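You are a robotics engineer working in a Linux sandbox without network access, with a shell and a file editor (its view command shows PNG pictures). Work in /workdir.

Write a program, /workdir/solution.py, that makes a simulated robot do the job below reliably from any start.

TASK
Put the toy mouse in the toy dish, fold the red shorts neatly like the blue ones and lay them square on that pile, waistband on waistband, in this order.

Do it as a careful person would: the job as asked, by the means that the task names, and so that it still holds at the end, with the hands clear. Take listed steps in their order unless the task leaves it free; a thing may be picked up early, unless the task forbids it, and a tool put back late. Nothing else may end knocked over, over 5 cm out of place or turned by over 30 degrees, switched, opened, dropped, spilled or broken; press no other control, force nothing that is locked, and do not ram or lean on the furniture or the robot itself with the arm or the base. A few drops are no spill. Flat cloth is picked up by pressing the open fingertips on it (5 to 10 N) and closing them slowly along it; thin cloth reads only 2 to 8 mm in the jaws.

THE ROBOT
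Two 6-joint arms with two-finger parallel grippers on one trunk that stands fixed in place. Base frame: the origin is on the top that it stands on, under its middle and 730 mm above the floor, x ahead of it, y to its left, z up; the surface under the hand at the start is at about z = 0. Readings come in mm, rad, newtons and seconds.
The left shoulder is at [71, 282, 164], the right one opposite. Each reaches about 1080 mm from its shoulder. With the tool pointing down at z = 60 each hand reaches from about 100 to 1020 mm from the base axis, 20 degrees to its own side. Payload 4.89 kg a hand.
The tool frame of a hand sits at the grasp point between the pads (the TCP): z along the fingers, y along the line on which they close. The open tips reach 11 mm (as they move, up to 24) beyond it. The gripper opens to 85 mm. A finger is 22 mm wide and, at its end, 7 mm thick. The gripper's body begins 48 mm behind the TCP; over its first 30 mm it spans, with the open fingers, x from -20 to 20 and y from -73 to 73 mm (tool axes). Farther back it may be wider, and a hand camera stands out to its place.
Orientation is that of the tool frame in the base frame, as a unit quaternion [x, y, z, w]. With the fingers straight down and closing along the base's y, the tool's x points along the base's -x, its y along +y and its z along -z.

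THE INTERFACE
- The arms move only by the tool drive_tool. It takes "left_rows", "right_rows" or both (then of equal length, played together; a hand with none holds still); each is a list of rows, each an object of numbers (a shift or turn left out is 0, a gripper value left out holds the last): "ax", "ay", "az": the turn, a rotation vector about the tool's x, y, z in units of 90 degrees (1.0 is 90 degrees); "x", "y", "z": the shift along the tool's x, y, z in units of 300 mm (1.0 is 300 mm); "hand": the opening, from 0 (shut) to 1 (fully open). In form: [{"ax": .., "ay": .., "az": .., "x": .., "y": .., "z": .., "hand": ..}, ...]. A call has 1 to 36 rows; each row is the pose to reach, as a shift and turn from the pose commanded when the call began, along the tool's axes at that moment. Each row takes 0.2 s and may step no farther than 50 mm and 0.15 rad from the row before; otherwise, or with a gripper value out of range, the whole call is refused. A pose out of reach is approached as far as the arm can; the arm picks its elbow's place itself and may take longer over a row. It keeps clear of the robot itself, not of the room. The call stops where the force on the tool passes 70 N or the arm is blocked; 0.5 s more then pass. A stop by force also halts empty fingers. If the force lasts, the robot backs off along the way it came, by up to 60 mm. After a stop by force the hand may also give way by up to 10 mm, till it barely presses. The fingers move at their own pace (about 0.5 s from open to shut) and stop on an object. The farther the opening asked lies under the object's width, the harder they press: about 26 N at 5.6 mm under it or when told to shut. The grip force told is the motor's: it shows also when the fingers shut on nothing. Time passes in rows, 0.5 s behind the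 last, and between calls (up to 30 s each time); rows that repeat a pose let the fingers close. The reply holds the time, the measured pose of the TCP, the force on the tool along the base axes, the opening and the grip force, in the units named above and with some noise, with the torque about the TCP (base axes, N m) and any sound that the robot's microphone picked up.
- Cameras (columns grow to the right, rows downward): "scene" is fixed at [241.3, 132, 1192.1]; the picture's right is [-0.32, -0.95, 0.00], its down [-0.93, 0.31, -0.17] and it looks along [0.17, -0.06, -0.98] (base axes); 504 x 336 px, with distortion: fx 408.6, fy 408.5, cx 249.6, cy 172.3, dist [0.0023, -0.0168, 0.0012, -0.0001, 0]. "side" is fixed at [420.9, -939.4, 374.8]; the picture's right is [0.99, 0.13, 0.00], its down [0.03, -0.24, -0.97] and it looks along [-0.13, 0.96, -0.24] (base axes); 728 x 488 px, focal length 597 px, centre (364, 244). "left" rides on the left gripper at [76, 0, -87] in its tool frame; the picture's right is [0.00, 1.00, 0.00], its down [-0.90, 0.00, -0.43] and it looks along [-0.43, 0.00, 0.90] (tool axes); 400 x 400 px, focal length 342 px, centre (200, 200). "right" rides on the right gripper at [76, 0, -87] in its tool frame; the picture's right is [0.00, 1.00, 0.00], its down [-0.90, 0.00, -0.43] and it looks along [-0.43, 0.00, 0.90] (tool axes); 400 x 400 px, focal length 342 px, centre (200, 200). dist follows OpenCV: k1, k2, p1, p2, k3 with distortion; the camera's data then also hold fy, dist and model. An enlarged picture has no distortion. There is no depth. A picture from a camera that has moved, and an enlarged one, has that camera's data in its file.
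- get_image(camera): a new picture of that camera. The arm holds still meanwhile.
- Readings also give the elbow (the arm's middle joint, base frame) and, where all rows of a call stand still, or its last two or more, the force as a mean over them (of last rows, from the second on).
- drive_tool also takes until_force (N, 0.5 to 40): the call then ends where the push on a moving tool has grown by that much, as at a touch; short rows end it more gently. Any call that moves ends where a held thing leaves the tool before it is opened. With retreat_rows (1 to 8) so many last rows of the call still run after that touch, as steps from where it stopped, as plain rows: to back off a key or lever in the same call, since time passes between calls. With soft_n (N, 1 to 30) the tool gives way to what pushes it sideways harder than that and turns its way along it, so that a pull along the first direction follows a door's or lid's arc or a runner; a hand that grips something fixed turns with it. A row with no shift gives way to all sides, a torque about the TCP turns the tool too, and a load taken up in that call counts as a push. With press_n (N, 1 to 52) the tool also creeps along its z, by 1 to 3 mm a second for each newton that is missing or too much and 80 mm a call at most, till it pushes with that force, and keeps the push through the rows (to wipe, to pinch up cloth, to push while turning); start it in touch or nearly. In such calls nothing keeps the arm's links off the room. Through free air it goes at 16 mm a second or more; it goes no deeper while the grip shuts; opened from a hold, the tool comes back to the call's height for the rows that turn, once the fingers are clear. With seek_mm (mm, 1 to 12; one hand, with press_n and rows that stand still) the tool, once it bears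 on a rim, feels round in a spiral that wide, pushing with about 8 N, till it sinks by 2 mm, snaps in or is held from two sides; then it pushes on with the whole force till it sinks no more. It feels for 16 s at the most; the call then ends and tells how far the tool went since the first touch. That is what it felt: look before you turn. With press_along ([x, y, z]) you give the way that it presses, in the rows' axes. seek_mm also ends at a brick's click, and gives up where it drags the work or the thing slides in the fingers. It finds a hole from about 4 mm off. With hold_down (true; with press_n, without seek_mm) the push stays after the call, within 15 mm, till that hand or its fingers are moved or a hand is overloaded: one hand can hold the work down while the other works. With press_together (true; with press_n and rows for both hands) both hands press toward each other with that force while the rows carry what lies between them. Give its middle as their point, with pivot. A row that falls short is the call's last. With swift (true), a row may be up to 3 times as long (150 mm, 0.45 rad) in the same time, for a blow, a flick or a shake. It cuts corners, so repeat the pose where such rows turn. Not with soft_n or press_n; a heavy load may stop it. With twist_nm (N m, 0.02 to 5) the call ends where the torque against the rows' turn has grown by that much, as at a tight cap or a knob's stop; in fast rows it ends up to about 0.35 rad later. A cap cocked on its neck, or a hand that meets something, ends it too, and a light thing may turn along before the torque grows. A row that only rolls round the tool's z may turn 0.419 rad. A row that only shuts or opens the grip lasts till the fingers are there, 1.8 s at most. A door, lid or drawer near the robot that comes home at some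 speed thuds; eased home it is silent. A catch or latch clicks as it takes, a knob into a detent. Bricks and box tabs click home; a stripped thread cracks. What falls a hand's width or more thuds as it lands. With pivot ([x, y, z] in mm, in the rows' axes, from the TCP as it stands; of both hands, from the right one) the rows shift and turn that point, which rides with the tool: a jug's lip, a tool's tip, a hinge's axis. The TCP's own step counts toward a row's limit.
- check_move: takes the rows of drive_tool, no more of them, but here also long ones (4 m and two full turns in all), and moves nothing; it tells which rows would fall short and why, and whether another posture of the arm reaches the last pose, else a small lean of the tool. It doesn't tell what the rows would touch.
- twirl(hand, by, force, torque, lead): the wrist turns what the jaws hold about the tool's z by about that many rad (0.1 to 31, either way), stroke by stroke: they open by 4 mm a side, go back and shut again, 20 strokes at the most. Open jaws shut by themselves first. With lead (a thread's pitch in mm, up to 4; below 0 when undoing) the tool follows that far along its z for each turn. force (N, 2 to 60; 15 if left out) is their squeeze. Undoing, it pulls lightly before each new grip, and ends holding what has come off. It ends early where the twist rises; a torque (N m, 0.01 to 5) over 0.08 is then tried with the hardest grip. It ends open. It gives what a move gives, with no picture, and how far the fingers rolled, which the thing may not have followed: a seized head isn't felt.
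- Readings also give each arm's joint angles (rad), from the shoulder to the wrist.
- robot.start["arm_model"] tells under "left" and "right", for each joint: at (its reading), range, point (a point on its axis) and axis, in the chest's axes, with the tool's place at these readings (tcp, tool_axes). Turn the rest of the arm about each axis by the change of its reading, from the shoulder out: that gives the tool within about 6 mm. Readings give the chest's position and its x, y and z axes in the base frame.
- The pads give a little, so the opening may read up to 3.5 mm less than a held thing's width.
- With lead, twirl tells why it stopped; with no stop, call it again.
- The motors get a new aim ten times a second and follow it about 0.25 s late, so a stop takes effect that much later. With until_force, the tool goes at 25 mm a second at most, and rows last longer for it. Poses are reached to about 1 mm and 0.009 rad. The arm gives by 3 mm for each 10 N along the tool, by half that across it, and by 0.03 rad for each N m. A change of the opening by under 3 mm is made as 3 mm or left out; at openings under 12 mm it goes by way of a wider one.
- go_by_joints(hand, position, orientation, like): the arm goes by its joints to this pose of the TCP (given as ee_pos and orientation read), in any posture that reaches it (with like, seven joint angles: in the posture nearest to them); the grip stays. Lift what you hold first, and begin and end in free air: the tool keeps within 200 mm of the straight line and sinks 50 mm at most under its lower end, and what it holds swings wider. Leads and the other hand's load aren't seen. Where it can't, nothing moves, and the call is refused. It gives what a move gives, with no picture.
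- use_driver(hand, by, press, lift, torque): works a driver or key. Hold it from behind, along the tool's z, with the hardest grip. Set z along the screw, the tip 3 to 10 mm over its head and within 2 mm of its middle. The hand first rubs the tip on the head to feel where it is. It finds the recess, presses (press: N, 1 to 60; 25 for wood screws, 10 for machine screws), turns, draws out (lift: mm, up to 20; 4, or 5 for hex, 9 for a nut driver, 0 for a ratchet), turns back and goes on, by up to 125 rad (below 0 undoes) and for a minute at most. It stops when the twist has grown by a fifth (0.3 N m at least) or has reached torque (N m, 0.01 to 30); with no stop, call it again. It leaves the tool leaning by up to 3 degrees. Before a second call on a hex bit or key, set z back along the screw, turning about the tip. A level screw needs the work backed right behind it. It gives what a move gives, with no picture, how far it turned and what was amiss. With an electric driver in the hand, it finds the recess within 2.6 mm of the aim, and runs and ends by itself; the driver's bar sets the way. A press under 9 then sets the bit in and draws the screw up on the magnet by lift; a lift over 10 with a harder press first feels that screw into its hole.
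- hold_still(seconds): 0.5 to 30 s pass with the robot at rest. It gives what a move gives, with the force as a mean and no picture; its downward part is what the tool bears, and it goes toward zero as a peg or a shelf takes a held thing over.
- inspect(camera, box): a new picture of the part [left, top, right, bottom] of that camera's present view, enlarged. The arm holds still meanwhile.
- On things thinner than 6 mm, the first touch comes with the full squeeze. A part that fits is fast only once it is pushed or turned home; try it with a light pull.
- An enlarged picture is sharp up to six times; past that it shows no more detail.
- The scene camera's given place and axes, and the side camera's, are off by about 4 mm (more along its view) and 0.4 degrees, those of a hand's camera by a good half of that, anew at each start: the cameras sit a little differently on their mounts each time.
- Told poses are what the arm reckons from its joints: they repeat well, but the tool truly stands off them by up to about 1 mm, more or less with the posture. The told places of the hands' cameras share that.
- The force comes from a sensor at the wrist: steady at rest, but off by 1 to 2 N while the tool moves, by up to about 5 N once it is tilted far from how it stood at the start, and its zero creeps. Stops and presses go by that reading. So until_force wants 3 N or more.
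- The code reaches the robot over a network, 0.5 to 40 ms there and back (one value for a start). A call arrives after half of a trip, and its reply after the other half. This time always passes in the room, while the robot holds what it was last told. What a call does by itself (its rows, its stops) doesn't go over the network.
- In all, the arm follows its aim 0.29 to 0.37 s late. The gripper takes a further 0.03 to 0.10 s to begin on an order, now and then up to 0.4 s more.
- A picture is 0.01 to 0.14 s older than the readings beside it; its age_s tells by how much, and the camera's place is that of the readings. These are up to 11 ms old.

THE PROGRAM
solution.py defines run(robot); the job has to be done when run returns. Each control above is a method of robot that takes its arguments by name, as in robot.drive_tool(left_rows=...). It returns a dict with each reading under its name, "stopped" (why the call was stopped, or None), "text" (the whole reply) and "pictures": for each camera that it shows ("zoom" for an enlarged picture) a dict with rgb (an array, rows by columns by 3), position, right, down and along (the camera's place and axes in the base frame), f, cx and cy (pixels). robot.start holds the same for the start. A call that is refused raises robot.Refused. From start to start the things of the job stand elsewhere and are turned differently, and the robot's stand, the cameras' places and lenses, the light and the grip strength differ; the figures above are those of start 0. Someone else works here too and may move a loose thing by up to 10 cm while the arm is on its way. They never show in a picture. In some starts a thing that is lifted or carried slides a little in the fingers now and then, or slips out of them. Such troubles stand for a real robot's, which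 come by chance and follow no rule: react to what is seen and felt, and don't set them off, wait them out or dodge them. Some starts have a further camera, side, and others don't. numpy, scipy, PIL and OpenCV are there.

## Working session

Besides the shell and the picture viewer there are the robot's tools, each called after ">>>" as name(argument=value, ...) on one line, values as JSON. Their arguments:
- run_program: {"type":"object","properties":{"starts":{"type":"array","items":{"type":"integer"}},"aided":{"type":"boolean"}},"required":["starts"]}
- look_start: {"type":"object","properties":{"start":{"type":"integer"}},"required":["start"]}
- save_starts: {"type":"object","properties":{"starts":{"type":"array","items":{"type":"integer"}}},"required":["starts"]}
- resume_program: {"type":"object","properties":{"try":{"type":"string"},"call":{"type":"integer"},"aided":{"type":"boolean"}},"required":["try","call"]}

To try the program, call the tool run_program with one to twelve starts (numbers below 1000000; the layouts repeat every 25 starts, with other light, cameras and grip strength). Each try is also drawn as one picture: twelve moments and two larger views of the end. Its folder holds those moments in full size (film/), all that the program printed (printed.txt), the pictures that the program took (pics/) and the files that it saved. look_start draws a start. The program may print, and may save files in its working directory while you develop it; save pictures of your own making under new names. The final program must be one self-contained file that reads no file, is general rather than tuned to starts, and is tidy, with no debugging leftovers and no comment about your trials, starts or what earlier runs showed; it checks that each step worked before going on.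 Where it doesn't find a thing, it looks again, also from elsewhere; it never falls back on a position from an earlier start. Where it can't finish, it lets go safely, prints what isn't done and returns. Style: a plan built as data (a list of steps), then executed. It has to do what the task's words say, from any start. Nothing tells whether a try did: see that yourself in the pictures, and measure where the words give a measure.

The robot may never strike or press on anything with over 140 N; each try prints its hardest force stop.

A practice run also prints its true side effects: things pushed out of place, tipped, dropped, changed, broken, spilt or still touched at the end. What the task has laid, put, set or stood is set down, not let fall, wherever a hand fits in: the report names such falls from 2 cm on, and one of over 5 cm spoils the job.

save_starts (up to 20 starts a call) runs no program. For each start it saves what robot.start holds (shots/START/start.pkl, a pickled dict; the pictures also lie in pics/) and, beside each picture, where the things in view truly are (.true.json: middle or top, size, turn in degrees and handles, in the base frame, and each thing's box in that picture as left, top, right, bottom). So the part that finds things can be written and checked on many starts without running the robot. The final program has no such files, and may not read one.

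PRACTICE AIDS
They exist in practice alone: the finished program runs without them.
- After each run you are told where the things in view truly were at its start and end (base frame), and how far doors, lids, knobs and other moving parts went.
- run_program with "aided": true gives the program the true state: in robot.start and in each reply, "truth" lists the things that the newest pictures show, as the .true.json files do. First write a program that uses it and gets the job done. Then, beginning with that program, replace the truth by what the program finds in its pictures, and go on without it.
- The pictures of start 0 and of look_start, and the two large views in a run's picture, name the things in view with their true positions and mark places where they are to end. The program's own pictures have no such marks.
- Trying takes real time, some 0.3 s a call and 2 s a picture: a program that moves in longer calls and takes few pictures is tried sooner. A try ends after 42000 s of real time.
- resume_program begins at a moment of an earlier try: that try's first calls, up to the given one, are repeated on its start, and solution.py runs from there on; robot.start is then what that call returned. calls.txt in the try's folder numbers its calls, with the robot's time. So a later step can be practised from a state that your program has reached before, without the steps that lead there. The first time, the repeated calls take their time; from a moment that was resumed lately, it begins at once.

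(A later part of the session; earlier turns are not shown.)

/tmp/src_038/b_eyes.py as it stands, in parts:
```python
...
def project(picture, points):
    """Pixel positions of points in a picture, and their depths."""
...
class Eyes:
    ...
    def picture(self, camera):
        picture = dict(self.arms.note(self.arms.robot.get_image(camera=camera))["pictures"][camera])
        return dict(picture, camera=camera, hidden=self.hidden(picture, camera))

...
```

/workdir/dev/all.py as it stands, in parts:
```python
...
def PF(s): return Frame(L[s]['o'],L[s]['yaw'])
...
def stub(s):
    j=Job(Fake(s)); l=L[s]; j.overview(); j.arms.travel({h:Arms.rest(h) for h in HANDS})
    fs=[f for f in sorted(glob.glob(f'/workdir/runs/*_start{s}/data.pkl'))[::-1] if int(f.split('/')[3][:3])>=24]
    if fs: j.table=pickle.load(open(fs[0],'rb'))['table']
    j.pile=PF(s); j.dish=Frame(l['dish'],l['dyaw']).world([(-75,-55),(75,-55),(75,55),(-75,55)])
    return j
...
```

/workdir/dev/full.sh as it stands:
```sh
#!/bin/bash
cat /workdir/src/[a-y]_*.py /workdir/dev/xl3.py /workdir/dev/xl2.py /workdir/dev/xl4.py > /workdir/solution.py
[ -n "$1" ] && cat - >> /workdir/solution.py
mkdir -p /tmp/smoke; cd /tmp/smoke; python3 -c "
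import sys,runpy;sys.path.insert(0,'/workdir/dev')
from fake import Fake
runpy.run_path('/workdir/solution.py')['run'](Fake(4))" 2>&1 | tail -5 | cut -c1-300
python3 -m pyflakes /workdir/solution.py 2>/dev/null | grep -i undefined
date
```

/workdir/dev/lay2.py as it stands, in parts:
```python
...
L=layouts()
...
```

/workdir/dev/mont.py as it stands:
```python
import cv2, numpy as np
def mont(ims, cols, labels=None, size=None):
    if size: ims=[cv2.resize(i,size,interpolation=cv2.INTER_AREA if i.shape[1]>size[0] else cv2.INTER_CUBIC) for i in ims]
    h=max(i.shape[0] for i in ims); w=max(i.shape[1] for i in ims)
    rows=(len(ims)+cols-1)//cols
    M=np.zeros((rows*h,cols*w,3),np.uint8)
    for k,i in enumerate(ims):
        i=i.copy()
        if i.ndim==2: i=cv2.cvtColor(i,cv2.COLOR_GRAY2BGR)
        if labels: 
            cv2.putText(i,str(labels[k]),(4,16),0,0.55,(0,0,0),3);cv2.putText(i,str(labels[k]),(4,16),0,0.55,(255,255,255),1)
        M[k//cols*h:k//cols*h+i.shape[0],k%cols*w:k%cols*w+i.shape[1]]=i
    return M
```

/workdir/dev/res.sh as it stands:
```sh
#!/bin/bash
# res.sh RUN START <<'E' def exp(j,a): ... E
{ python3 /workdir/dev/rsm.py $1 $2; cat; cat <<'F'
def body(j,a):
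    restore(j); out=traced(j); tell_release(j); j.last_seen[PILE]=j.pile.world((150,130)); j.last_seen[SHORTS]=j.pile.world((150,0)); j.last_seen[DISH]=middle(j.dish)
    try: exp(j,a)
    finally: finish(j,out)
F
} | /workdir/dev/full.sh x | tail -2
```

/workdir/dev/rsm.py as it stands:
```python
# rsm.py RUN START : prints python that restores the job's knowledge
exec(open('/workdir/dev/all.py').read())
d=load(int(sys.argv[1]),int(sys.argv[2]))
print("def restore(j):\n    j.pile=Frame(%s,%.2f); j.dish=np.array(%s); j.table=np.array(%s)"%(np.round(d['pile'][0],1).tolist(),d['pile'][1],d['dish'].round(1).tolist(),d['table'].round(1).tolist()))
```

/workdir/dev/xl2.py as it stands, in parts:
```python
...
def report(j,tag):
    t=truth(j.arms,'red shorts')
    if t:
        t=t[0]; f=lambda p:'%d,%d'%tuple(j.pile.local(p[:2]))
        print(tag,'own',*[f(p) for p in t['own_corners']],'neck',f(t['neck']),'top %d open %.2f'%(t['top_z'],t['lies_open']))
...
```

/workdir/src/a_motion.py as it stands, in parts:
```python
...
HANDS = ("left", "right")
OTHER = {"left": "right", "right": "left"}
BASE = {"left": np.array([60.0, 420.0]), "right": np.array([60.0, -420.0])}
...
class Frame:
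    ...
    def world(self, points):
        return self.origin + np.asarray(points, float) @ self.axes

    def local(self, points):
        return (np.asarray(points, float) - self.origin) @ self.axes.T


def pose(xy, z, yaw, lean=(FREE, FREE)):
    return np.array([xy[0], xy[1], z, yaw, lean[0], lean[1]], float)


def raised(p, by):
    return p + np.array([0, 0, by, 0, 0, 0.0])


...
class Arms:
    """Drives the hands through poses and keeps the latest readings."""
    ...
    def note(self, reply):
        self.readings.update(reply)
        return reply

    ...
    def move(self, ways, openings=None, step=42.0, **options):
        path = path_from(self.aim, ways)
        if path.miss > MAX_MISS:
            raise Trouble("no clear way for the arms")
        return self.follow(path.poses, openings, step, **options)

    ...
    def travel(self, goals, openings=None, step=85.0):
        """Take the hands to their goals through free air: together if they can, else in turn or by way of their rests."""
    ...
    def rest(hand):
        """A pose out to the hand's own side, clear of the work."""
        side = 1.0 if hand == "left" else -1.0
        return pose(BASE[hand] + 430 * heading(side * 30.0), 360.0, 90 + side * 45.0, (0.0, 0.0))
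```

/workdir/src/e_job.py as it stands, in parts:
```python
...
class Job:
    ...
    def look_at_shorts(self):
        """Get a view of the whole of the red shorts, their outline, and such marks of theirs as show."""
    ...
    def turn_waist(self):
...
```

```bash
cd /workdir; cat dev/all.py dev/ed.py dev/vw.py dev/drp.py dev/dry.py; tail -150 solution.py
```

```text
import sys,glob,pickle,json,os
sys.path.insert(0,'/workdir/dev')
from mont import *
from geo import loadpic
from lay2 import L
from fake import Fake
exec(''.join(open(f).read() for f in sorted(glob.glob('/workdir/src/[a-y]_*.py'))))
np.set_printoptions(precision=1, suppress=True, linewidth=160)
def img(v): return (v.rgb[...,::-1]*255).astype(np.uint8).copy()
def draw(im,v,P,c=(0,255,0),closed=True,t=1): cv2.polylines(im,[np.round(v.pixels(P)*8).astype(np.int32)],closed,c,t,cv2.LINE_AA,3)
def mark(im,v,p,c=(0,255,0),r=4): cv2.circle(im,tuple(np.round(v.pixels(p)).astype(int).tolist()),r,c,1,cv2.LINE_AA)
def save(ims,cols,labels=None,size=None,name='a'): cv2.imwrite(f'/workdir/v/{name}.png',mont([i[::-1].copy() for i in ims],cols,labels,size))
def PF(s): return Frame(L[s]['o'],L[s]['yaw'])
def load(run,s):
    d=pickle.load(open(f'/workdir/runs/{run:03d}_start{s}/data.pkl','rb'))
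    for p in d['pics']:
        if 'png' in p: p['rgb']=cv2.imdecode(p['png'],1); b,sh=p['hid']; p['hidden']=np.unpackbits(b)[:sh[0]*sh[1]].reshape(sh)
    return d
def CF(s):
    "the heap's corner frame in a layout"
    a=np.array([(110,-107),(212,-25),(150,60),(15,-4)],float); b=L[s]['own'][:,:2]
    m=(a-a.mean(0)).T@(b-b.mean(0)); yaw=bearing((m[0,0]+m[1,1],m[0,1]-m[1,0]))
    return Frame(b.mean(0)-Frame((0,0),yaw).world(a.mean(0)),yaw)
def stub(s):
    j=Job(Fake(s)); l=L[s]; j.overview(); j.arms.travel({h:Arms.rest(h) for h in HANDS})
    fs=[f for f in sorted(glob.glob(f'/workdir/runs/*_start{s}/data.pkl'))[::-1] if int(f.split('/')[3][:3])>=24]
    if fs: j.table=pickle.load(open(fs[0],'rb'))['table']
    j.pile=PF(s); j.dish=Frame(l['dish'],l['dyaw']).world([(-75,-55),(75,-55),(75,55),(-75,55)])
    return j
def views(run,s):
    d=load(run,s); j=Job.__new__(Job); j.pile=Frame(*d['pile']); j.dish=d['dish']; j.table=d['table']; groups=[]
    for p in d['pics']:
        if 'look_at_shorts' not in p['by']: continue
        if 'judge' not in p['by']: groups.append([p])
        elif p['f']>400: groups[-1].insert(0,p)
        else: groups[-1].append(p)
    return j,groups
def starts(run): return sorted(int(f.split('start')[1]) for f in glob.glob(f'/workdir/runs/{run:03d}_start*'))
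def shorts_view(j,g):
    t=[p['truth'] for p in g if p['truth']]; t=t[0] if t else None
    v=TopView(g,Frame(j.pile.world((150,-150)),0),600,j.relief,3); o=v.patches(v.red(),0)[0]; c=middle(hull(o))
    v=TopView(g,Frame(c,0),length(o-c).max()+105,j.relief,1.0)
    return v,smooth(v.patches(v.red(),0)[0],2.0),t
STEPS=('uncover','open_up','spread_by','spread','close_legs','drape','turn_waist','square_up','let_go')
def groups(run,s):
    "job, and a list of [step before, pictures of the look, pictures in the next step]"
    d=load(run,s); j=Job.__new__(Job); j.pile=Frame(*d['pile']); j.dish=d['dish']; j.table=d['table']; G=[]; step='heap'; fresh=True
    for p in d['pics']:
        if 'look_at_shorts' not in p['by']:
            k=[k for k in STEPS if k in p['by']]
            if k and G: step=k[0]; fresh=True; G[-1][2].append(p)
        elif 'judge' not in p['by']:
            if fresh: G.append([step,[p],[]])
            else: G[-1][1]=[p]
            fresh=False
        elif p['f']>400: G[-1][1].insert(0,p)
        else: G[-1][1].append(p)
    return j,G
def see(j,g):
    j.view,j.outline,t=shorts_view(j,g); j.marks=spread_marks(j.outline)
    j.corners=j.marks.corners if j.marks else waist_corners(j.view,j.outline); return t
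def sub(f,*pairs):
    s=open(f).read()
    for a,b in zip(pairs[::2],pairs[1::2]):
        assert s.count(a)==1,(f,a,s.count(a)); s=s.replace(a,b)
    open(f,'w').write(s)
def cut(f,a,b,new):
    s=open(f).read(); i=s.index(a); k=s.index(b,i) if b else len(s); open(f,'w').write(s[:i]+new+s[k:])
# vw.py RUN steps cols [starts]: views after the named steps ('all', 'last')
exec(open('/workdir/dev/all.py').read())
run=int(sys.argv[1]); picks=sys.argv[2].split(','); ss=[int(x) for x in sys.argv[4].split(',')] if len(sys.argv)>4 else starts(run); cols=int(sys.argv[3])
px=int(os.environ.get('PX',1800//cols)); ims=[];lab=[]
for k in picks:
  for s in ss:
    j,G=groups(run,s)
    for n,(step,g,_) in enumerate(G):
        if not(k==step or k=='all' or k=='last' and n==len(G)-1 or k=='late' and n>=int(os.environ.get('FROM',4))): continue
        t=see(j,g); o=j.pile.local(j.outline); o=np.vstack([o,[(0,0),(317,278)]]) if (depth_in([(0,0),(317,0),(317,278),(0,278)],o)>50).any() else o
        c=(o.min(0)+o.max(0))/2; half=np.ptp(o,axis=0).max()/2+15
        v=TopView(g,Frame(j.pile.world(c),j.pile.yaw-90),half,j.relief,2*half/px); im=img(v); im[~v.seen]//=2
        draw(im,v,j.pile.world([(0,0),(317,0),(317,278),(0,278)]),(255,255,255))
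        for q in j.corners: draw(im,v,[q.point+25*q.inward,q.point,q.point+50*q.edge],(0,255,255),False)
        if j.marks:
            for q in j.marks.frame.world(np.vstack([j.marks.hems,(0,0)])): mark(im,v,q,(0,255,255),2)
        if t:
            for q in t['own_corners']: mark(im,v,q[:2],r=3)
            mark(im,v,t['neck'][:2],(255,255,0),3)
        ims.append(im); lab.append(f"{s}:{n} {step[:6]}")
save(ims,cols,lab,(px,px))
exec(open('/workdir/dev/all.py').read())
import re
for run in map(int,sys.argv[1:]):
  for s in starts(run):
    j,G=groups(run,s); pr=open(f'/workdir/runs/{run:03d}_start{s}/printed.txt').read(); m=re.search(r'drape ((\([^)]*\) ?)+)',pr); row=''
    for step,g,_ in G:
        if step not in('drape','turn_waist'): continue
        see(j,g); o=j.pile.local(j.outline)
        if step=='drape':
            e=[(o[np.abs(o[:,1]-w)<10,0].min(),o[np.abs(o[:,1]-w)<10,0].max()) for w in(160,60,0,-60,-220)]
            row+=' fold '+' '.join('%4d'%a for a,b in e)+' | side '+' '.join('%4d'%b for a,b in e)+' | w %d..%d'%(o[:,1].min(),o[:,1].max())
        else: row+=' => r %d..%d w %d..%d'%(o[:,0].min(),o[:,0].max(),o[:,1].min(),o[:,1].max())
    if row: print(run,'%2d'%s,row,m and m.group(1))
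# kinematic dry run of the cloth steps with outlines of a real try, moved into each layout
exec(open('/workdir/dev/all.py').read())
import time,traceback
class Fk(Fake):
    def drive_tool(s,**k):
        r=Fake.drive_tool(s,**k)
        for h in HANDS:
            r[h+'_ft_force']=[0,0,7. if 'press_n' in k else 0.]
            if r[h+'_opening']<1: r[h+'_opening']=s.st[h+'_opening']=5.
        return r
def samples():
    f='/workdir/dev/samples.pkl'
    if os.path.exists(f): return pickle.load(open(f,'rb'))
    j,G=groups(38,15); out=[]; F=CF(15)
    for n,(step,g,_) in enumerate(G):
        see(j,g); fr=F if n<2 else j.marks.frame if n<4 else j.pile
        out.append((fr.local(j.outline),[(fr.local(c.point),fr.axes@c.edge,fr.axes@c.inward) for c in j.corners]))
    pickle.dump(out,open(f,'wb')); return out
S=samples()
def put(j,n,F):
    o,cs=S[n]; j.outline=F.world(o); j.marks=spread_marks(j.outline) if n in(2,3) else None
    j.corners=[Corner(F.world(p),e@F.axes,i@F.axes) for p,e,i in cs]
def dry(s,steps):
    j=stub(s); j.arms.robot.__class__=Fk; j.glance=lambda h:None; j.check_pile=lambda:None; out=[]
    tk=j.pincher.take; fo=j.arms.follow; worst=[0]
    def take(g,p,*a,**k): out.append('w%.0f | %s m%.0f'%(worst[0],''.join(h[0] for h in g),p.miss)); worst[0]=0; return tk(g,p,*a,**k)
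    def follow(p,*a,**k): worst[0]=max(worst[0],misses(np.array(p)[1:]).max()); return fo(p,*a,**k)
    j.pincher.take=take; j.arms.follow=follow; j.pincher.tauten=lambda lay: lay.taut
    hl=j.pincher.hang_and_lay
    def lay(frame,*a): j.laid=frame; hl(frame,*a)
    j.pincher.hang_and_lay=lay; t=time.time()
    try: steps(j,s)
    except Exception as e: out.append('FAIL '+repr(e)[:70]+str([f.name for f in traceback.extract_tb(e.__traceback__)][2:]))
    print(s,*out,'w%.0f %.0fs'%(worst[0],time.time()-t),flush=True)
def whole(j,s):
    put(j,0,CF(s)); j.uncover(j.corners[0]); put(j,1,CF(s)); j.spread(); F=Frame(j.laid.world((10,0)),j.laid.yaw)
    put(j,2,F); j.close_legs(); put(j,3,F); j.drape(); put(j,4,j.pile); j.turn_waist()
if __name__=='__main__' and sys.argv[0].endswith('dry.py'):
    for s in map(int,sys.argv[1:]): dry(s,whole)
    tried = []
    while step := next_step(job, task):
        if tried.count(step) == step.tries:
            raise Trouble("it did not work to " + step.words)
        tried.append(step)
        try:
            step.act(job)
        except Trouble as trouble:
            print("Could not %s: %s." % (step.words, trouble))
            job.pincher.put_back()


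def run(robot):
    job, left = Job(robot), list(PLAN)
    try:
        job.survey()
        while left:
            carry_out(job, left[0])
            left.pop(0)
    except Trouble as trouble:
        print("Stopped: %s." % trouble)
    for task in left:
        print("Not done: %s." % task.words)
    try:
        job.arms.travel({hand: Arms.rest(hand) for hand in HANDS})
    except Trouble as trouble:
        print("The hands are not back at rest: %s." % trouble)

# ---- traced real run
_real_run=run

# ---- experiment helpers
import time,pickle,sys
np.set_printoptions(precision=1, suppress=True, linewidth=200)
A=lambda *a: np.array(a,float)
T0=time.time(); D={}; LOG=open('log.txt','w')
def log(*a): print(*a,file=LOG,flush=True)
def truth(a,name): return [t for t in a.readings.get('truth',[]) if t['name']==name]
def red(a,F,out=print):
    t=truth(a,'red shorts')
    if t:
        t=t[0]; f=lambda p:np.r_[F.local(p[:2]),p[2]].round().astype(int).tolist()
        out('red: own',[f(p) for p in t['own_corners']],'neck',f(t['neck']),'top',t['top_z'],'open',t['lies_open'])
def variant(robot):
    p=robot.start.get('pictures') or {}
    return {'scene':1,'zoom':2,'side':3}.get(next(iter(p),None),0)
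def keep(name,obj):
    for p in obj['pics']: p['png']=cv2.imencode('.webp',p.pop('rgb'),[cv2.IMWRITE_WEBP_QUALITY,101])[1]
    pickle.dump(obj,open(name+'.pkl','wb'))
def watch(j):
    "log every call, keep every picture"
    a=j.arms; note=a.note; D['pics']=[]; D['job']={}; n=[0]
    def noted(r):
        note(r); n[0]+=1; f=sys._getframe(1); names=[]
        while f and f.f_code.co_name!='run': names.append(f.f_code.co_name); f=f.f_back
        names=[x for x in names if x not in('play','follow','move','<lambda>')]
        log(n[0],'t%.1f(%d)'%(a.readings['time_s'],time.time()-T0),'<'.join(names[:3]),(r.get('stopped') or '')[:60],*[f"| {h[0]} {a.measured(h).round().astype(int).tolist()} F{a.force(h)} o{a.opening(h)}" for h in HANDS])
        if 'short' in r.get('text',''): log('TEXT',r['text'][:300].replace('\n',' '))
        return r
    a.note=noted
    for name in('picture','enlarged'):
        def wrapped(*args,fn=getattr(j.eyes,name)):
            p=fn(*args); f=sys._getframe(1); names=[]
            while f and f.f_code.co_name!='run': names.append(f.f_code.co_name); f=f.f_back
            t=truth(a,'red shorts')
            D['pics'].append(dict({k:v for k,v in p.items() if k!='hidden'},hid=(np.packbits(p['hidden']),p['hidden'].shape),call=n[0],by=names,truth=t[0] if t else None))
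            if j.pile: red(a,j.pile,log)
            return p
        setattr(j.eyes,name,wrapped)
def done(j):
    D.update(pile=j.pile and (j.pile.origin,j.pile.yaw),dish=j.dish,table=j.table); keep('data',D)
    print('real %d s'%(time.time()-T0))
def run(robot):
    import traceback
    j=Job(robot); watch(j)
    try: body(j,j.arms)
    except Exception as t:
        log(traceback.format_exc()); print('FAILED',repr(t)[:150],[f.name for f in traceback.extract_tb(t.__traceback__)][2:])
    done(j)
def mouse(j):
    j.survey()
    for k in range(4):
        if j.mouse_is_in_dish(): break
        try: j.move_mouse()
        except Trouble as t: print('trouble',t)
ORIGINS=np.array([[569, 349], [509, 372], [419, 344], [515, 484], [204, 228], [212, 402], [528, 333], [537, 326], [391, 193], [257, 248], [340, 263], [536, 417], [521, 448], [498, 372], [466, 410], [430, 400], [388, 332], [505, 467], [258, 190], [411, 224], [481, 509], [311, 807], [320, 178], [414, 193], [339, 188]])
def layout(j): return int(np.argmin(length(ORIGINS-j.pile.origin)))
def report(j,tag):
    t=truth(j.arms,'red shorts')
    if t:
        t=t[0]; f=lambda p:'%d,%d'%tuple(j.pile.local(p[:2]))
        print(tag,'own',*[f(p) for p in t['own_corners']],'neck',f(t['neck']),'top %d open %.2f'%(t['top_z'],t['lies_open']))
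def tell_release(j):
    rel=j.pincher.release; a=j.arms
    def release(h,*k): log('RELEASE',h,[a.opening(x) for x in HANDS],'span %.0f'%length(a.aim['left'][:2]-a.aim['right'][:2])); rel(h,*k)
    j.pincher.release=release
def shot(j,tag,cam,target=None,half=120):
    p=j.eyes.picture(cam)
    if target is not None: p=j.eyes.enlarged(p,np.array(target[:2]),half)
    D['pics'][-1]['tag']=tag
def traced(j):
    out=[]
    def wrap_step(st):
        def act(job):
            out.append(st.act.__name__[:6]); log('STEP',st.act.__name__); st.act(job)
        return st._replace(act=act)
    PLAN[:]=[t._replace(steps=[wrap_step(s) for s in t.steps]) for t in PLAN]
    pinch=j.pincher.pinch
    def pinched(grips,posed):
        pinch(grips,posed); out.append('('+' '.join('%s%.1f'%(h[0],j.arms.opening(h)) for h in grips)+')')
    j.pincher.pinch=pinched
    carry=j.pincher.carry
    def carried(path,first,last,held,**k):
        try: carry(path,first,last,held,**k)
        finally:
            if len(held)==2: out.append('[%.1f %.1f]'%tuple(j.arms.opening(h) for h in held))
    j.pincher.carry=carried
    return out
def finish(j,out):
    print(*out)
    if j.outline is not None:
        o=j.pile.local(j.outline); print('L%d r %d..%d w %d..%d t%d'%(layout(j),o[:,0].min(),o[:,0].max(),o[:,1].min(),o[:,1].max(),j.arms.readings['time_s']))
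def body(j,a):
    global Job
    out=traced(j); tell_release(j); keepjob=Job
    Job_=Job
    class Job(Job_):
        def __new__(c,robot): return j
    try: _real_run(a.robot)
    finally: finish(j,out)
def restore(j):
    j.pile=Frame([537.8, 323.4],-40.29); j.dish=np.array([[353.8, -135.0], [352.3, -130.5], [350.8, -129.0], [335.8, -114.0], [287.8, -99.0], [280.3, -97.5], [269.8, -97.5], [262.3, -99.0], [256.3, -102.0], [254.8, -103.5], [248.8, -109.5], [247.3, -112.5], [242.8, -126.0], [238.3, -142.5], [220.3, -208.5], [218.8, -214.5], [218.8, -219.0], [220.3, -231.0], [223.3, -238.5], [266.8, -253.5], [281.8, -258.0], [292.3, -259.5], [302.8, -259.5], [316.3, -255.0], [320.8, -252.0], [323.8, -247.5], [325.3, -244.5], [332.8, -226.5], [334.3, -222.0], [341.8, -193.5], [352.3, -153.0], [353.8, -145.5]]); j.table=np.array([[468.0, 877.0], [456.0, 886.0], [432.0, 886.0], [390.0, 847.0], [-102.0, 361.0], [-198.0, 265.0], [-198.0, 235.0], [-144.0, 37.0], [60.0, -420.0], [309.8, -415.7], [312.8, -414.2], [349.4, -395.9], [449.5, -299.2], [582.5, -169.4], [827.0, 78.1], [1029.9, 290.1], [1040.4, 302.1], [1040.4, 327.6], [995.4, 374.1], [933.9, 435.6], [611.4, 753.6]])
def turn1(j,bite=48,at=0.5,course=((-190,90),(-75,190),(30,170),(130,110),(195,70),(228,48)),to=None,slant=12):
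    a=j.arms; pile,outline=j.pile,j.outline
    corners=[farthest(outline,pile.yaw+t) for t in(-135,-55)]
    band=Frame(corners[0],bearing(corners[1]-corners[0])); loc=band.local(outline); x=at*length(corners[1]-corners[0])
    point=farthest(outline[np.abs(loc[:,0]-x)<10],band.yaw-90); g=edge_grip(point,0.0,band.yaw+90,bite)._replace(slant=slant)
    across=pile.local(g.closed()[:2])[0],to or x+4
    way=[pose(pile.world((np.interp(w,(-250,100),across),w)),z,g.yaw+np.interp(w,(-250,100),(0,wrap(pile.yaw-band.yaw)))) for w,z in course]
    path=carry_path({'left':g},{'left':way}); print('miss %.0f'%path.miss,end=' ')
    j.pincher.take({'left':g},path,lambda h:shot(j,'before',h)); shot(j,'after','left')
    j.pincher.carry(path,2,4,['left'],step=35.0); print(a.opening('left'),end=' '); shot(j,'apex','left')
    j.pincher.carry(path,4,2+len(way),['left'],step=35.0); print(a.opening('left'),end=' '); shot(j,'end','left')
    j.pincher.release(['left'],pile.axes[1]*20); j.last_seen[SHORTS]=pile.world((155,135)); j.look_at_shorts(); print(j.lie_folded()); report(j,'end')
def exp(j,a):
    j.look_at_shorts(); turn1(j)
def body(j,a):
    restore(j); out=traced(j); tell_release(j); j.last_seen[PILE]=j.pile.world((150,130)); j.last_seen[SHORTS]=j.pile.world((150,0)); j.last_seen[DISH]=middle(j.dish)
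    try: exp(j,a)
    finally: finish(j,out)
```

>>> resume_program(try="041_start7", call=109, aided=true)

```text
start 7: the program ran to its end; ended at 193 s after 21 calls; force stops 0; side effects: none; picture: runs/042_start7/film.png
truly, at the start (base frame, mm): toy mouse middle [779.0, 299.0, 45.0], turned 83.0 degrees; toy dish top [285.0, -175.0, 4.0], turned 74.0 degrees; red shorts middle [364.0, 177.0, 34.0], its own corners (two of the hem, then the upper outer ends) [[382.0, 134.0, 1.0], [481.0, 219.0, 1.0], [419.0, 302.0, 5.0], [284.0, 235.0, 2.0]], the middle of its top edge [412.0, 238.0, 1.0], 18% lying open; folded blue shorts middle [748.0, 327.0, 24.0], turned -41.0 degrees; folded blue shorts middle [745.0, 306.0, 8.0], turned -43.0 degrees; toy dish middle [285.0, -175.0, 15.0], turned 74.0 degrees
truly, at the end (base frame, mm): toy mouse middle [287.0, -173.0, 17.0], turned -106.0 degrees; toy dish top [285.0, -175.0, 4.0], turned 74.0 degrees; red shorts middle [722.0, 326.0, 42.0], its own corners (two of the hem, then the upper outer ends) [[892.0, 276.0, 34.0], [891.0, 282.0, 44.0], [850.0, 407.0, 34.0], [805.0, 406.0, 58.0]], the middle of its top edge [693.0, 514.0, 32.0], 30% lying open
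miss 0 6.1 6.5 True
end own 300,192 296,196 184,265 150,235 neck -4,245 top 70 open 0.30
(l6.1)
L7 r -17..312 w -10..265 t193
real 650 s
```

```bash
cd /workdir; TAGS=1 python3 dev/last.py 5 42
```

```text
(no output)
```

View /workdir/v/a.png

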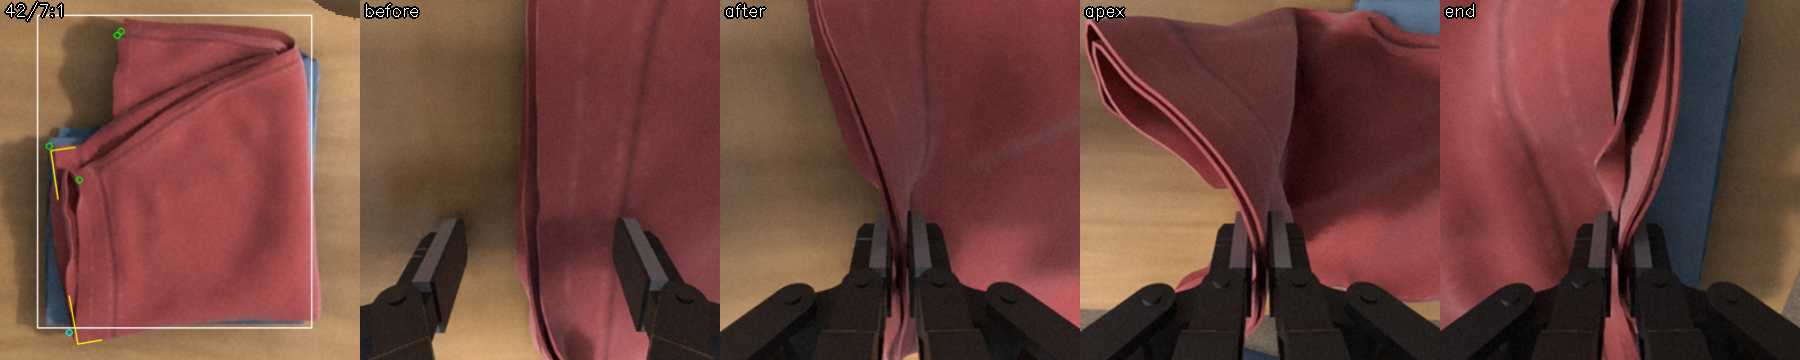

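View /workdir/runs/042_start7/film.png

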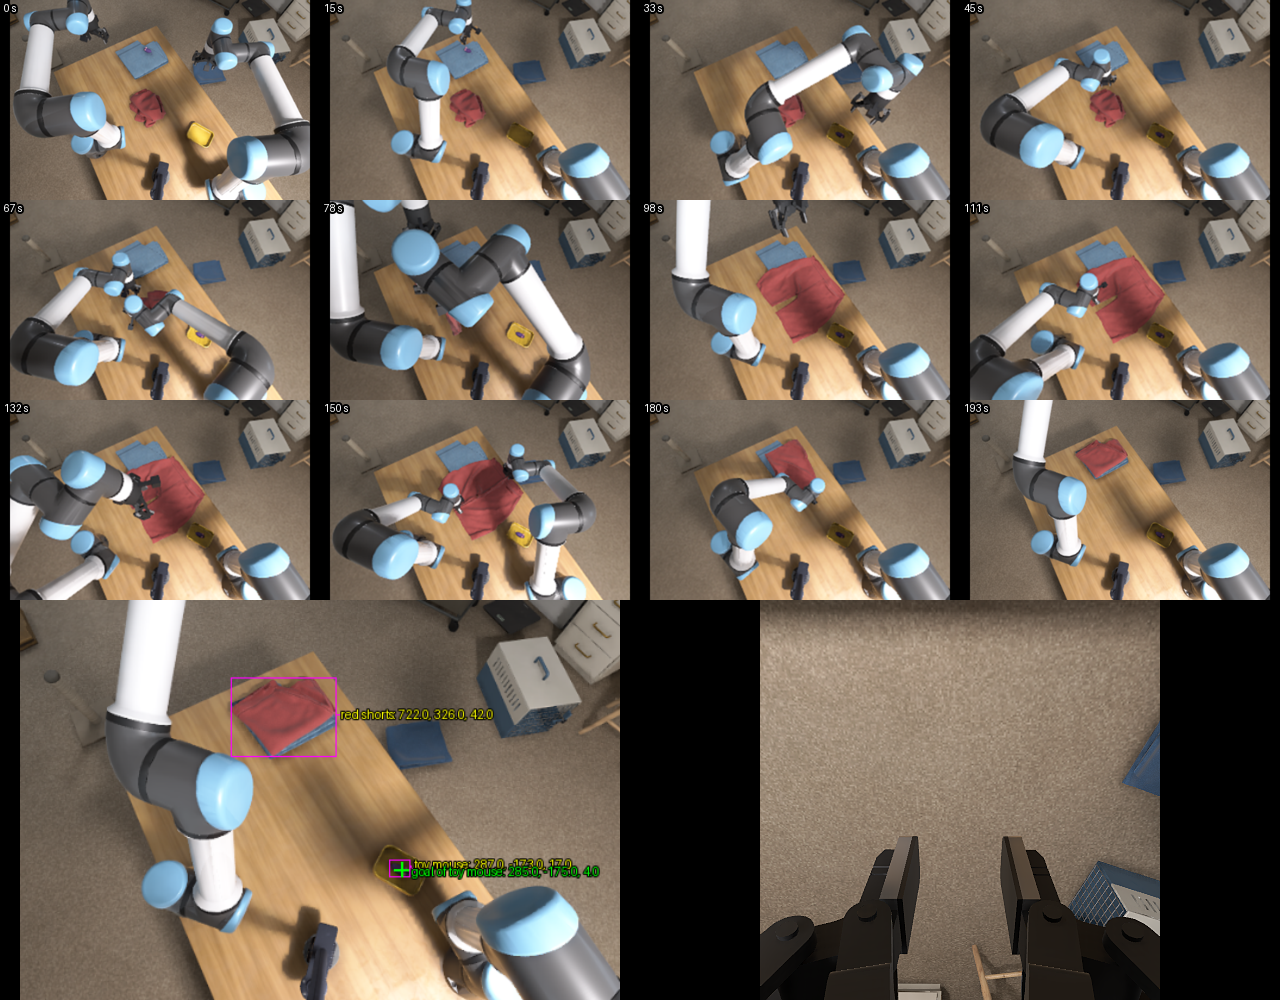

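```bash
cd /workdir; ls; ls shots | head -50; ls shots/21 shots/21/pics; cat dev/lay2.py | head -40; cat dev/fake.py
```

```text
dev
pics
runs
shots
solution.py
src
start0
v
0
1
10
11
12
13
14
15
16
17
18
19
2
20
21
22
23
24
3
4
5
6
7
8
9
shots/21:
pics
start.pkl

shots/21/pics:
000_left.json
000_left.png
000_left.true.json
000_right.json
000_right.png
000_right.true.json
000_scene.json
000_scene.png
000_scene.true.json
000_side.json
000_side.png
000_side.true.json
import sys;sys.path.insert(0,'/workdir/dev')
from lay import *; from geo import *
from motion import heading,bearing,wrap,BASE
import cv2
L=layouts()
ref=L[4]['own'][:,:2]
for s,l in L.items():
    l['o']=l['c']-158.5*l['r']-139*l['w']
    a=ref-ref.mean(0); b=l['own'][:,:2]-l['own'][:,:2].mean(0)
    ang=np.arctan2((a[:,0]*b[:,1]-a[:,1]*b[:,0]).sum(),(a*b).sum()); R=np.array([[np.cos(ang),-np.sin(ang)],[np.sin(ang),np.cos(ang)]])
    l['hang']=np.degrees(ang); l['res']=np.abs(a@R.T-b).max()
    l['H']=lambda p,R=R,m=l['own'][:,:2].mean(0): (np.array(p,float)-ref.mean(0))@R.T+m
    l['P']=lambda r,w,l=l: l['o']+r*l['r']+w*l['w']
    l['f']=lambda p,l=l: np.array([(p[:2]-l['o'])@l['r'],(p[:2]-l['o'])@l['w']])
if __name__=='__main__':
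    ims=[]
    from mont import mont
    for s,l in L.items():
        f=lambda p:l['f'](p).astype(int).tolist()
        print(s,'heap turn %.0f res %.1f'%(wrap(l['hang']-l['yaw']+2),l['res']),'corner',f(l['H']((247,-77))),'flap',f(l['H']((219,12))),'dish',f(l['dish']),int(wrap(l['dyaw']-l['yaw'])))
        p=loadpic(f'/workdir/shots/{s}/pics/000_scene.png')
        Rr,W=np.meshgrid(np.arange(700,-550,-4.),np.arange(500,-1000,-4.),indexing='ij')
        X=l['o']+Rr[...,None]*l['r']+W[...,None]*l['w']
        uv=project(p,np.dstack([X,0*W])).astype(np.float32)
        im=cv2.remap(p['rgb'],uv[...,0],uv[...,1],cv2.INTER_LINEAR)[...,::-1].copy()
        for r in (0,475): cv2.line(im,(0,int((700-r)/4)),(375,int((700-r)/4)),(255,255,255),1)
        for b,c in ((BASE['left'],(0,255,0)),(BASE['right'],(0,0,255)),(np.zeros(3),(255,0,0))):
            q=l['f'](b); cv2.circle(im,(int((500-q[1])/4),int((700-q[0])/4)),18,c,2)
        ims.append(im)
    cv2.imwrite('/workdir/v/a.png',mont(ims,5,[str(s) for s in L]))
"kinematic stand-in for the robot: checks row limits, counts time"
import numpy as np,pickle
from scipy.spatial.transform import Rotation as Rot
class Fake:
    class Refused(Exception): pass
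    def __init__(s,n):
        s.start=pickle.load(open(f'/workdir/shots/{n}/start.pkl','rb')); s.st={k:v for k,v in s.start.items() if k!='pictures'}; s.log=[]
    def drive_tool(s,**k):
        n=0
        for h in('left','right'):
            rows=k.get(h+'_rows')
            if not rows: continue
            n=len(rows); assert n<=36
            p=np.array(s.st[h+'_ee_pos']); R=Rot.from_quat(s.st[h+'_orientation']); lp=np.zeros(3); lr=Rot.identity(); m=3 if k.get('swift') else 1
            for r in rows:
                d=np.array([r.get(c,0) for c in 'xyz'])*300; q=Rot.from_rotvec(np.array([r.get('a'+c,0) for c in 'xyz'])*np.pi/2)
                assert np.linalg.norm(d-lp)<=50*m and (lr.inv()*q).magnitude()<=0.15*m,(np.linalg.norm(d-lp),(lr.inv()*q).magnitude())
                lp,lr=d,q
                if 'hand' in r: s.st[h+'_opening']=r['hand']*85
            s.st[h+'_ee_pos']=p+R.apply(lp); s.st[h+'_orientation']=(R*lr).as_quat()
        s.st['time_s']+=0.2*n+0.5
        return dict(s.st,stopped=None)
    def get_image(s,camera): return dict(pictures={camera:s.start['pictures'][camera]})
```

```bash
cd /workdir; python3 - <<'E'
exec(open('/workdir/dev/all.py').read())
for s in sorted(L):
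    l=L[s]; P=PF(s)
    f=lambda p:P.local(np.array(p[:2])).astype(int).tolist()
    print(s,P.origin.round(),round(P.yaw),'Lbase',f(BASE['left']),'Rbase',f(BASE['right']),'dish',f(l['dish']),'heap',f(l['own'][:,:2].mean(0)))
a=cv2.imread('/workdir/shots/21/pics/000_scene.png'); b=cv2.imread('/workdir/shots/21/pics/000_side.png')
a=cv2.resize(a,None,fx=488/336,fy=488/336)
cv2.imwrite('/workdir/v/a.png',np.hstack([a,b]))
j=stub(21); print(j.pile.local(j.table).round())
E
```

```text
0 [569. 349.] -42 Lbase [-425, -288] Rbase [136, -912] dish [162, -667] heap [-34, -210]
1 [509. 372.] -37 Lbase [-387, -232] Rbase [118, -902] dish [207, -646] heap [-20, -190]
2 [419. 344.] -43 Lbase [-314, -189] Rbase [258, -804] dish [131, -605] heap [10, -188]
3 [515. 484.] -47 Lbase [-263, -376] Rbase [350, -949] dish [389, -611] heap [86, -233]
4 [204. 228.] 2 Lbase [-137, 197] Rbase [-166, -642] dish [242, -624] heap [79, -208]
5 [212. 402.] 9 Lbase [-146, 41] Rbase [-278, -788] dish [153, -626] heap [60, -177]
6 [528. 333.] -50 Lbase [-367, -302] Rbase [276, -842] dish [337, -582] heap [18, -199]
7 [537. 326.] -41 Lbase [-421, -242] Rbase [129, -876] dish [138, -543] heap [-41, -173]
8 [391. 193.] 9 Lbase [-291, 276] Rbase [-422, -553] dish [183, -573] heap [-73, -162]
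9 [257. 248.] 12 Lbase [-156, 209] Rbase [-331, -612] dish [201, -700] heap [25, -182]
10 [340. 263.] -8 Lbase [-298, 116] Rbase [-181, -715] dish [391, -659] heap [29, -205]
11 [536. 417.] -43 Lbase [-350, -322] Rbase [222, -937] dish [280, -673] heap [49, -222]
12 [521. 448.] -45 Lbase [-306, -345] Rbase [287, -939] dish [257, -635] heap [130, -193]
13 [498. 372.] -49 Lbase [-323, -299] Rbase [310, -850] dish [263, -617] heap [54, -255]
14 [466. 410.] -54 Lbase [-246, -322] Rbase [432, -816] dish [425, -544] heap [89, -229]
15 [430. 400.] -42 Lbase [-288, -232] Rbase [273, -856] dish [307, -580] heap [67, -223]
16 [388. 332.] -37 Lbase [-314, -127] Rbase [191, -798] dish [255, -566] heap [-8, -185]
17 [505. 467.] -38 Lbase [-322, -311] Rbase [194, -972] dish [219, -720] heap [76, -216]
18 [258. 190.] 13 Lbase [-141, 268] Rbase [-329, -549] dish [169, -654] heap [0, -152]
19 [411. 224.] 6 Lbase [-328, 231] Rbase [-416, -603] dish [81, -712] heap [-63, -183]
20 [481. 509.] -48 Lbase [-215, -372] Rbase [408, -934] dish [345, -559] heap [108, -210]
21 [311. 807.] 3 Lbase [-270, -373] Rbase [-314, -1212] dish [167, -650] heap [22, -212]
22 [320. 178.] 3 Lbase [-246, 255] Rbase [-290, -583] dish [196, -681] heap [-9, -218]
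23 [414. 193.] 15 Lbase [-282, 311] Rbase [-500, -500] dish [112, -601] heap [-137, -126]
24 [339. 188.] 5 Lbase [-257, 255] Rbase [-331, -581] dish [221, -694] heap [-94, -203]
[[  426.   271.]
 [  425.   277.]
 [  422.   280.]
 [  417.   282.]
 [   74.   302.]
 [   -7.   306.]
 [  -97.   310.]
 [ -100.   308.]
 [ -140.   288.]
 [ -180.   267.]
 [ -182.   266.]
 [ -353.  -790.]
 [ -315. -1212.]
 [  339. -1002.]
 [  344.  -969.]
 [  354.  -870.]
 [  363.  -752.]
 [  373.  -601.]
 [  383.  -440.]
 [  419.   161.]
 [  424.   244.]]
```

View /workdir/v/a.png

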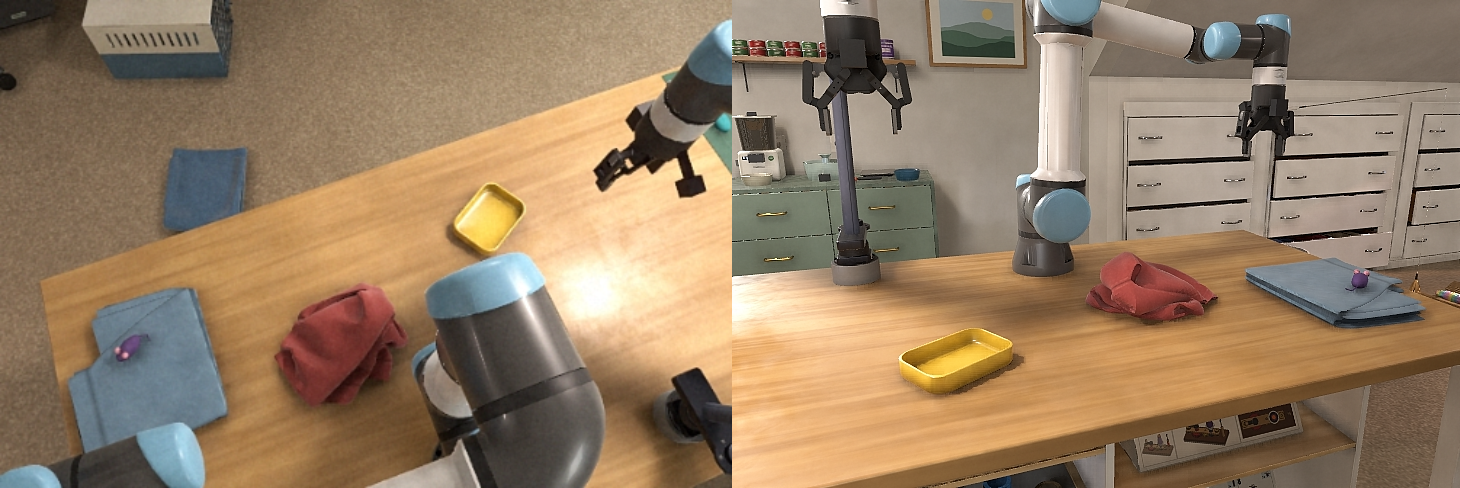

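```bash
cd /workdir; for d in runs/041_*; do echo $d $(grep "^red:" $d/log.txt | tail -1); done; python3 dev/last.py 4 41; cat shots/7/pics/000_scene.true.json | head -120
```

```text
runs/041_start10 red: own [[267, 210, 49], [300, 187, 42], [184, 260, 33], [172, 234, 56]] neck [16, 269, 52] top 75.0 open 0.29
runs/041_start17 red: own [[286, 196, 34], [312, 179, 45], [176, 266, 34], [140, 242, 55]] neck [-10, 249, 53] top 72.0 open 0.31
runs/041_start2 red: own [[284, 210, 37], [290, 200, 51], [183, 256, 34], [162, 237, 67]] neck [3, 264, 52] top 74.0 open 0.28
runs/041_start30 red: own [[281, 298, 2], [283, 318, 9], [86, -93, 32], [57, -81, 1]] neck [-85, -40, 15] top 63.0 open 0.45
runs/041_start33 red: own [[286, 204, 34], [289, 206, 46], [196, 257, 38], [162, 245, 63]] neck [5, 267, 48] top 67.0 open 0.29
runs/041_start37 red: own [[288, 213, 41], [300, 194, 44], [183, 270, 34], [155, 246, 58]] neck [12, 264, 54] top 72.0 open 0.29
runs/041_start44 red: own [[294, 196, 34], [299, 197, 41], [192, 264, 39], [157, 256, 61]] neck [6, 275, 50] top 74.0 open 0.29
runs/041_start45 red: own [[284, 206, 34], [296, 203, 41], [190, 251, 36], [148, 232, 61]] neck [14, 269, 51] top 69.0 open 0.29
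runs/041_start48 red: own [[278, 209, 41], [298, 198, 44], [196, 265, 39], [161, 247, 53]] neck [7, 270, 49] top 74.0 open 0.29
runs/041_start49 red: own [[281, 201, 46], [307, 196, 45], [195, 260, 39], [154, 248, 62]] neck [8, 278, 47] top 71.0 open 0.3
runs/041_start6 red: own [[292, 200, 34], [296, 193, 46], [187, 255, 33], [163, 237, 62]] neck [7, 257, 51] top 68.0 open 0.29
runs/041_start7 red: own [[301, 193, 34], [296, 197, 45], [195, 262, 35], [159, 250, 63]] neck [5, 268, 44] top 68.0 open 0.29
{"time_s": 0.0, "things": [{"name": "toy mouse", "centre": [779.0, 299.0, 45.0], "size": [66.0, 30.0, 26.0], "yaw": 83.0, "tilt": 0, "foot_top_z": [32.0, 58.0], "box": [225, 79, 239, 93]}, {"name": "toy dish", "top": [285.0, -175.0, 4.0], "size": [142.0, 102.0], "yaw": 74.0}, {"name": "red shorts", "centre": [364.0, 177.0, 34.0], "corners": [[415.0, 316.0, 3.0], [246.0, 159.0, 1.0], [359.0, 58.0, 34.0], [506.0, 236.0, 2.0]], "top_z": 115.0, "own_corners": [[382.0, 134.0, 1.0], [481.0, 219.0, 1.0], [419.0, 302.0, 5.0], [284.0, 235.0, 2.0]], "lies_open": 0.18, "neck": [412.0, 238.0, 1.0], "box": [201, 148, 262, 215]}, {"name": "folded blue shorts", "centre": [748.0, 327.0, 24.0], "size": [317.0, 278.0, 16.0], "yaw": -41.0, "tilt": 0, "foot_top_z": [16.0, 32.0], "box": [177, 68, 265, 132]}, {"name": "folded blue shorts", "centre": [745.0, 306.0, 8.0], "size": [317.0, 278.0, 16.0], "yaw": -43.0, "tilt": 0, "foot_top_z": [-3.0, 18.0], "box": [203, 70, 266, 134]}, {"name": "toy dish", "centre": [285.0, -175.0, 15.0], "size": [150.0, 110.0, 30.0], "yaw": 74.0, "tilt": 0, "foot_top_z": [0.0, 30.0], "box": [296, 206, 343, 249]}]}
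```

View /workdir/v/a.png

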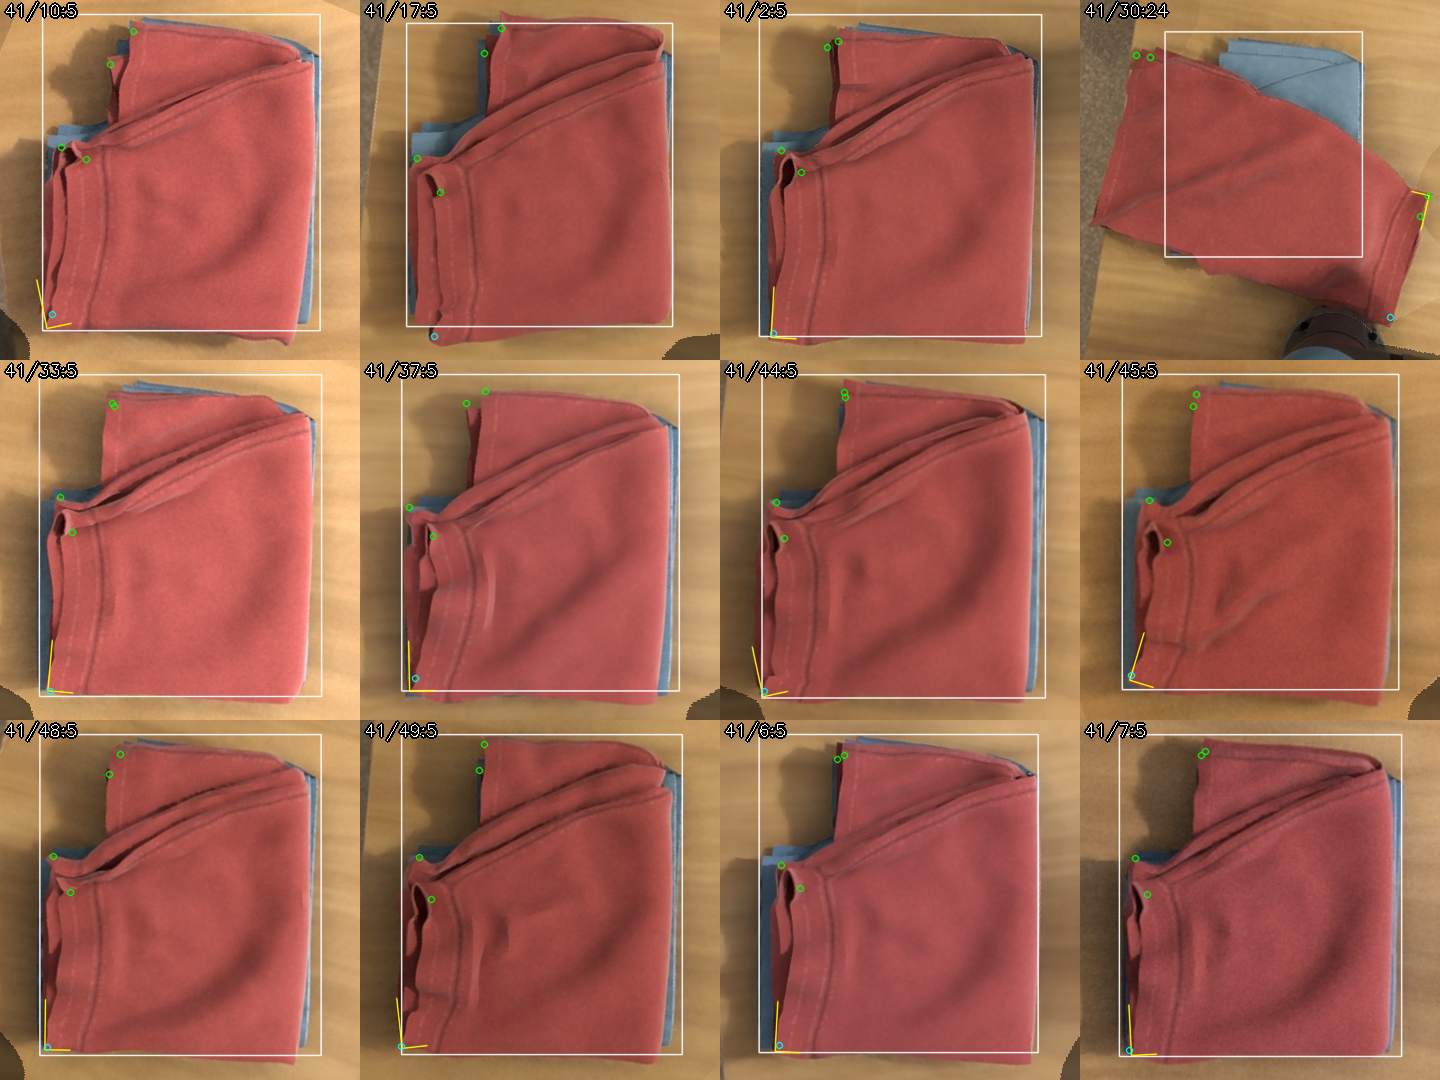

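```bash
cd /workdir; dev/res.sh 41 7 <<'E'
def sideview(j,tag):
    a=j.arms; a.travel({h:Arms.rest(h) for h in HANDS})
    p=j.eyes.picture('side'); c=project(p,[np.r_[j.pile.world((155,135)),45]])[0][0]
    z=a.note(a.robot.inspect(camera='side',box=[int(c[0]-105),int(c[1]-50),int(c[0]+105),int(c[1]+50)]))['pictures']['zoom']
    cv2.imwrite(tag+'.png',z['rgb'][...,::-1])
def pat(j,hand,rw,yaw,n=8.0):
    a=j.arms; g=pose(j.pile.world(rw),52,j.pile.yaw+yaw)
    a.travel({hand:raised(g,50),OTHER[hand]:Arms.rest(OTHER[hand])},{hand:60.0})
    a.move({hand:[raised(a.aim[hand],-75)]},step=12.0,until_force=n); print('pat z %.0f'%a.aim[hand][2],end=' ')
    a.move({hand:[raised(a.aim[hand],70)]},step=30.0)
def exp(j,a):
    j.look_at_shorts(); j.turn_waist(); j.look_at_shorts(); report(j,'turned'); sideview(j,'s1')
    for rw in ((150,235),(60,240),(240,30),(140,25),(50,25)):
        pat(j,'left',rw,0); j.eyes.picture('scene'); report(j,'pat')
    j.look_at_shorts(); report(j,'end'); sideview(j,'s2')
E
```

```text
real 2 s
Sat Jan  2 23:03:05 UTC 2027
```

>>> resume_program(try="041_start7", call=109, aided=true)

```text
start 7: the program ran to its end; ended at 254 s after 52 calls; force stops 0; side effects: none; picture: runs/043_start7/film.png
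truly, at the start (base frame, mm): toy mouse middle [779.0, 299.0, 45.0], turned 83.0 degrees; toy dish top [285.0, -175.0, 4.0], turned 74.0 degrees; red shorts middle [364.0, 177.0, 34.0], its own corners (two of the hem, then the upper outer ends) [[382.0, 134.0, 1.0], [481.0, 219.0, 1.0], [419.0, 302.0, 5.0], [284.0, 235.0, 2.0]], the middle of its top edge [412.0, 238.0, 1.0], 18% lying open; folded blue shorts middle [748.0, 327.0, 24.0], turned -41.0 degrees; folded blue shorts middle [745.0, 306.0, 8.0], turned -43.0 degrees; toy dish middle [285.0, -175.0, 15.0], turned 74.0 degrees
truly, at the end (base frame, mm): toy mouse middle [287.0, -173.0, 17.0], turned -106.0 degrees; toy dish top [285.0, -175.0, 4.0], turned 74.0 degrees; red shorts middle [726.0, 326.0, 42.0], its own corners (two of the hem, then the upper outer ends) [[892.0, 276.0, 34.0], [891.0, 282.0, 45.0], [857.0, 400.0, 38.0], [822.0, 406.0, 62.0]], the middle of its top edge [709.0, 518.0, 46.0], 30% lying open
turned own 300,192 296,196 193,262 163,245 neck 9,260 top 68 open 0.29
pat z 33 pat own 300,192 296,196 194,264 162,246 neck 9,261 top 68 open 0.30
pat z 35 pat own 300,192 296,196 194,264 163,246 neck 7,262 top 68 open 0.30
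pat z 36 pat own 300,192 296,196 194,264 163,246 neck 7,261 top 66 open 0.30
pat z 38 pat own 300,192 296,196 193,264 163,246 neck 5,258 top 64 open 0.30
pat z 37 pat own 300,192 296,196 193,264 163,246 neck 4,259 top 64 open 0.30
end own 300,192 296,196 193,264 163,246 neck 4,259 top 64 open 0.30
(l6.5 r4.4) [6.1 4.4] [6.1 4.4]
L7 r -3..312 w -4..267 t254
real 334 s
```

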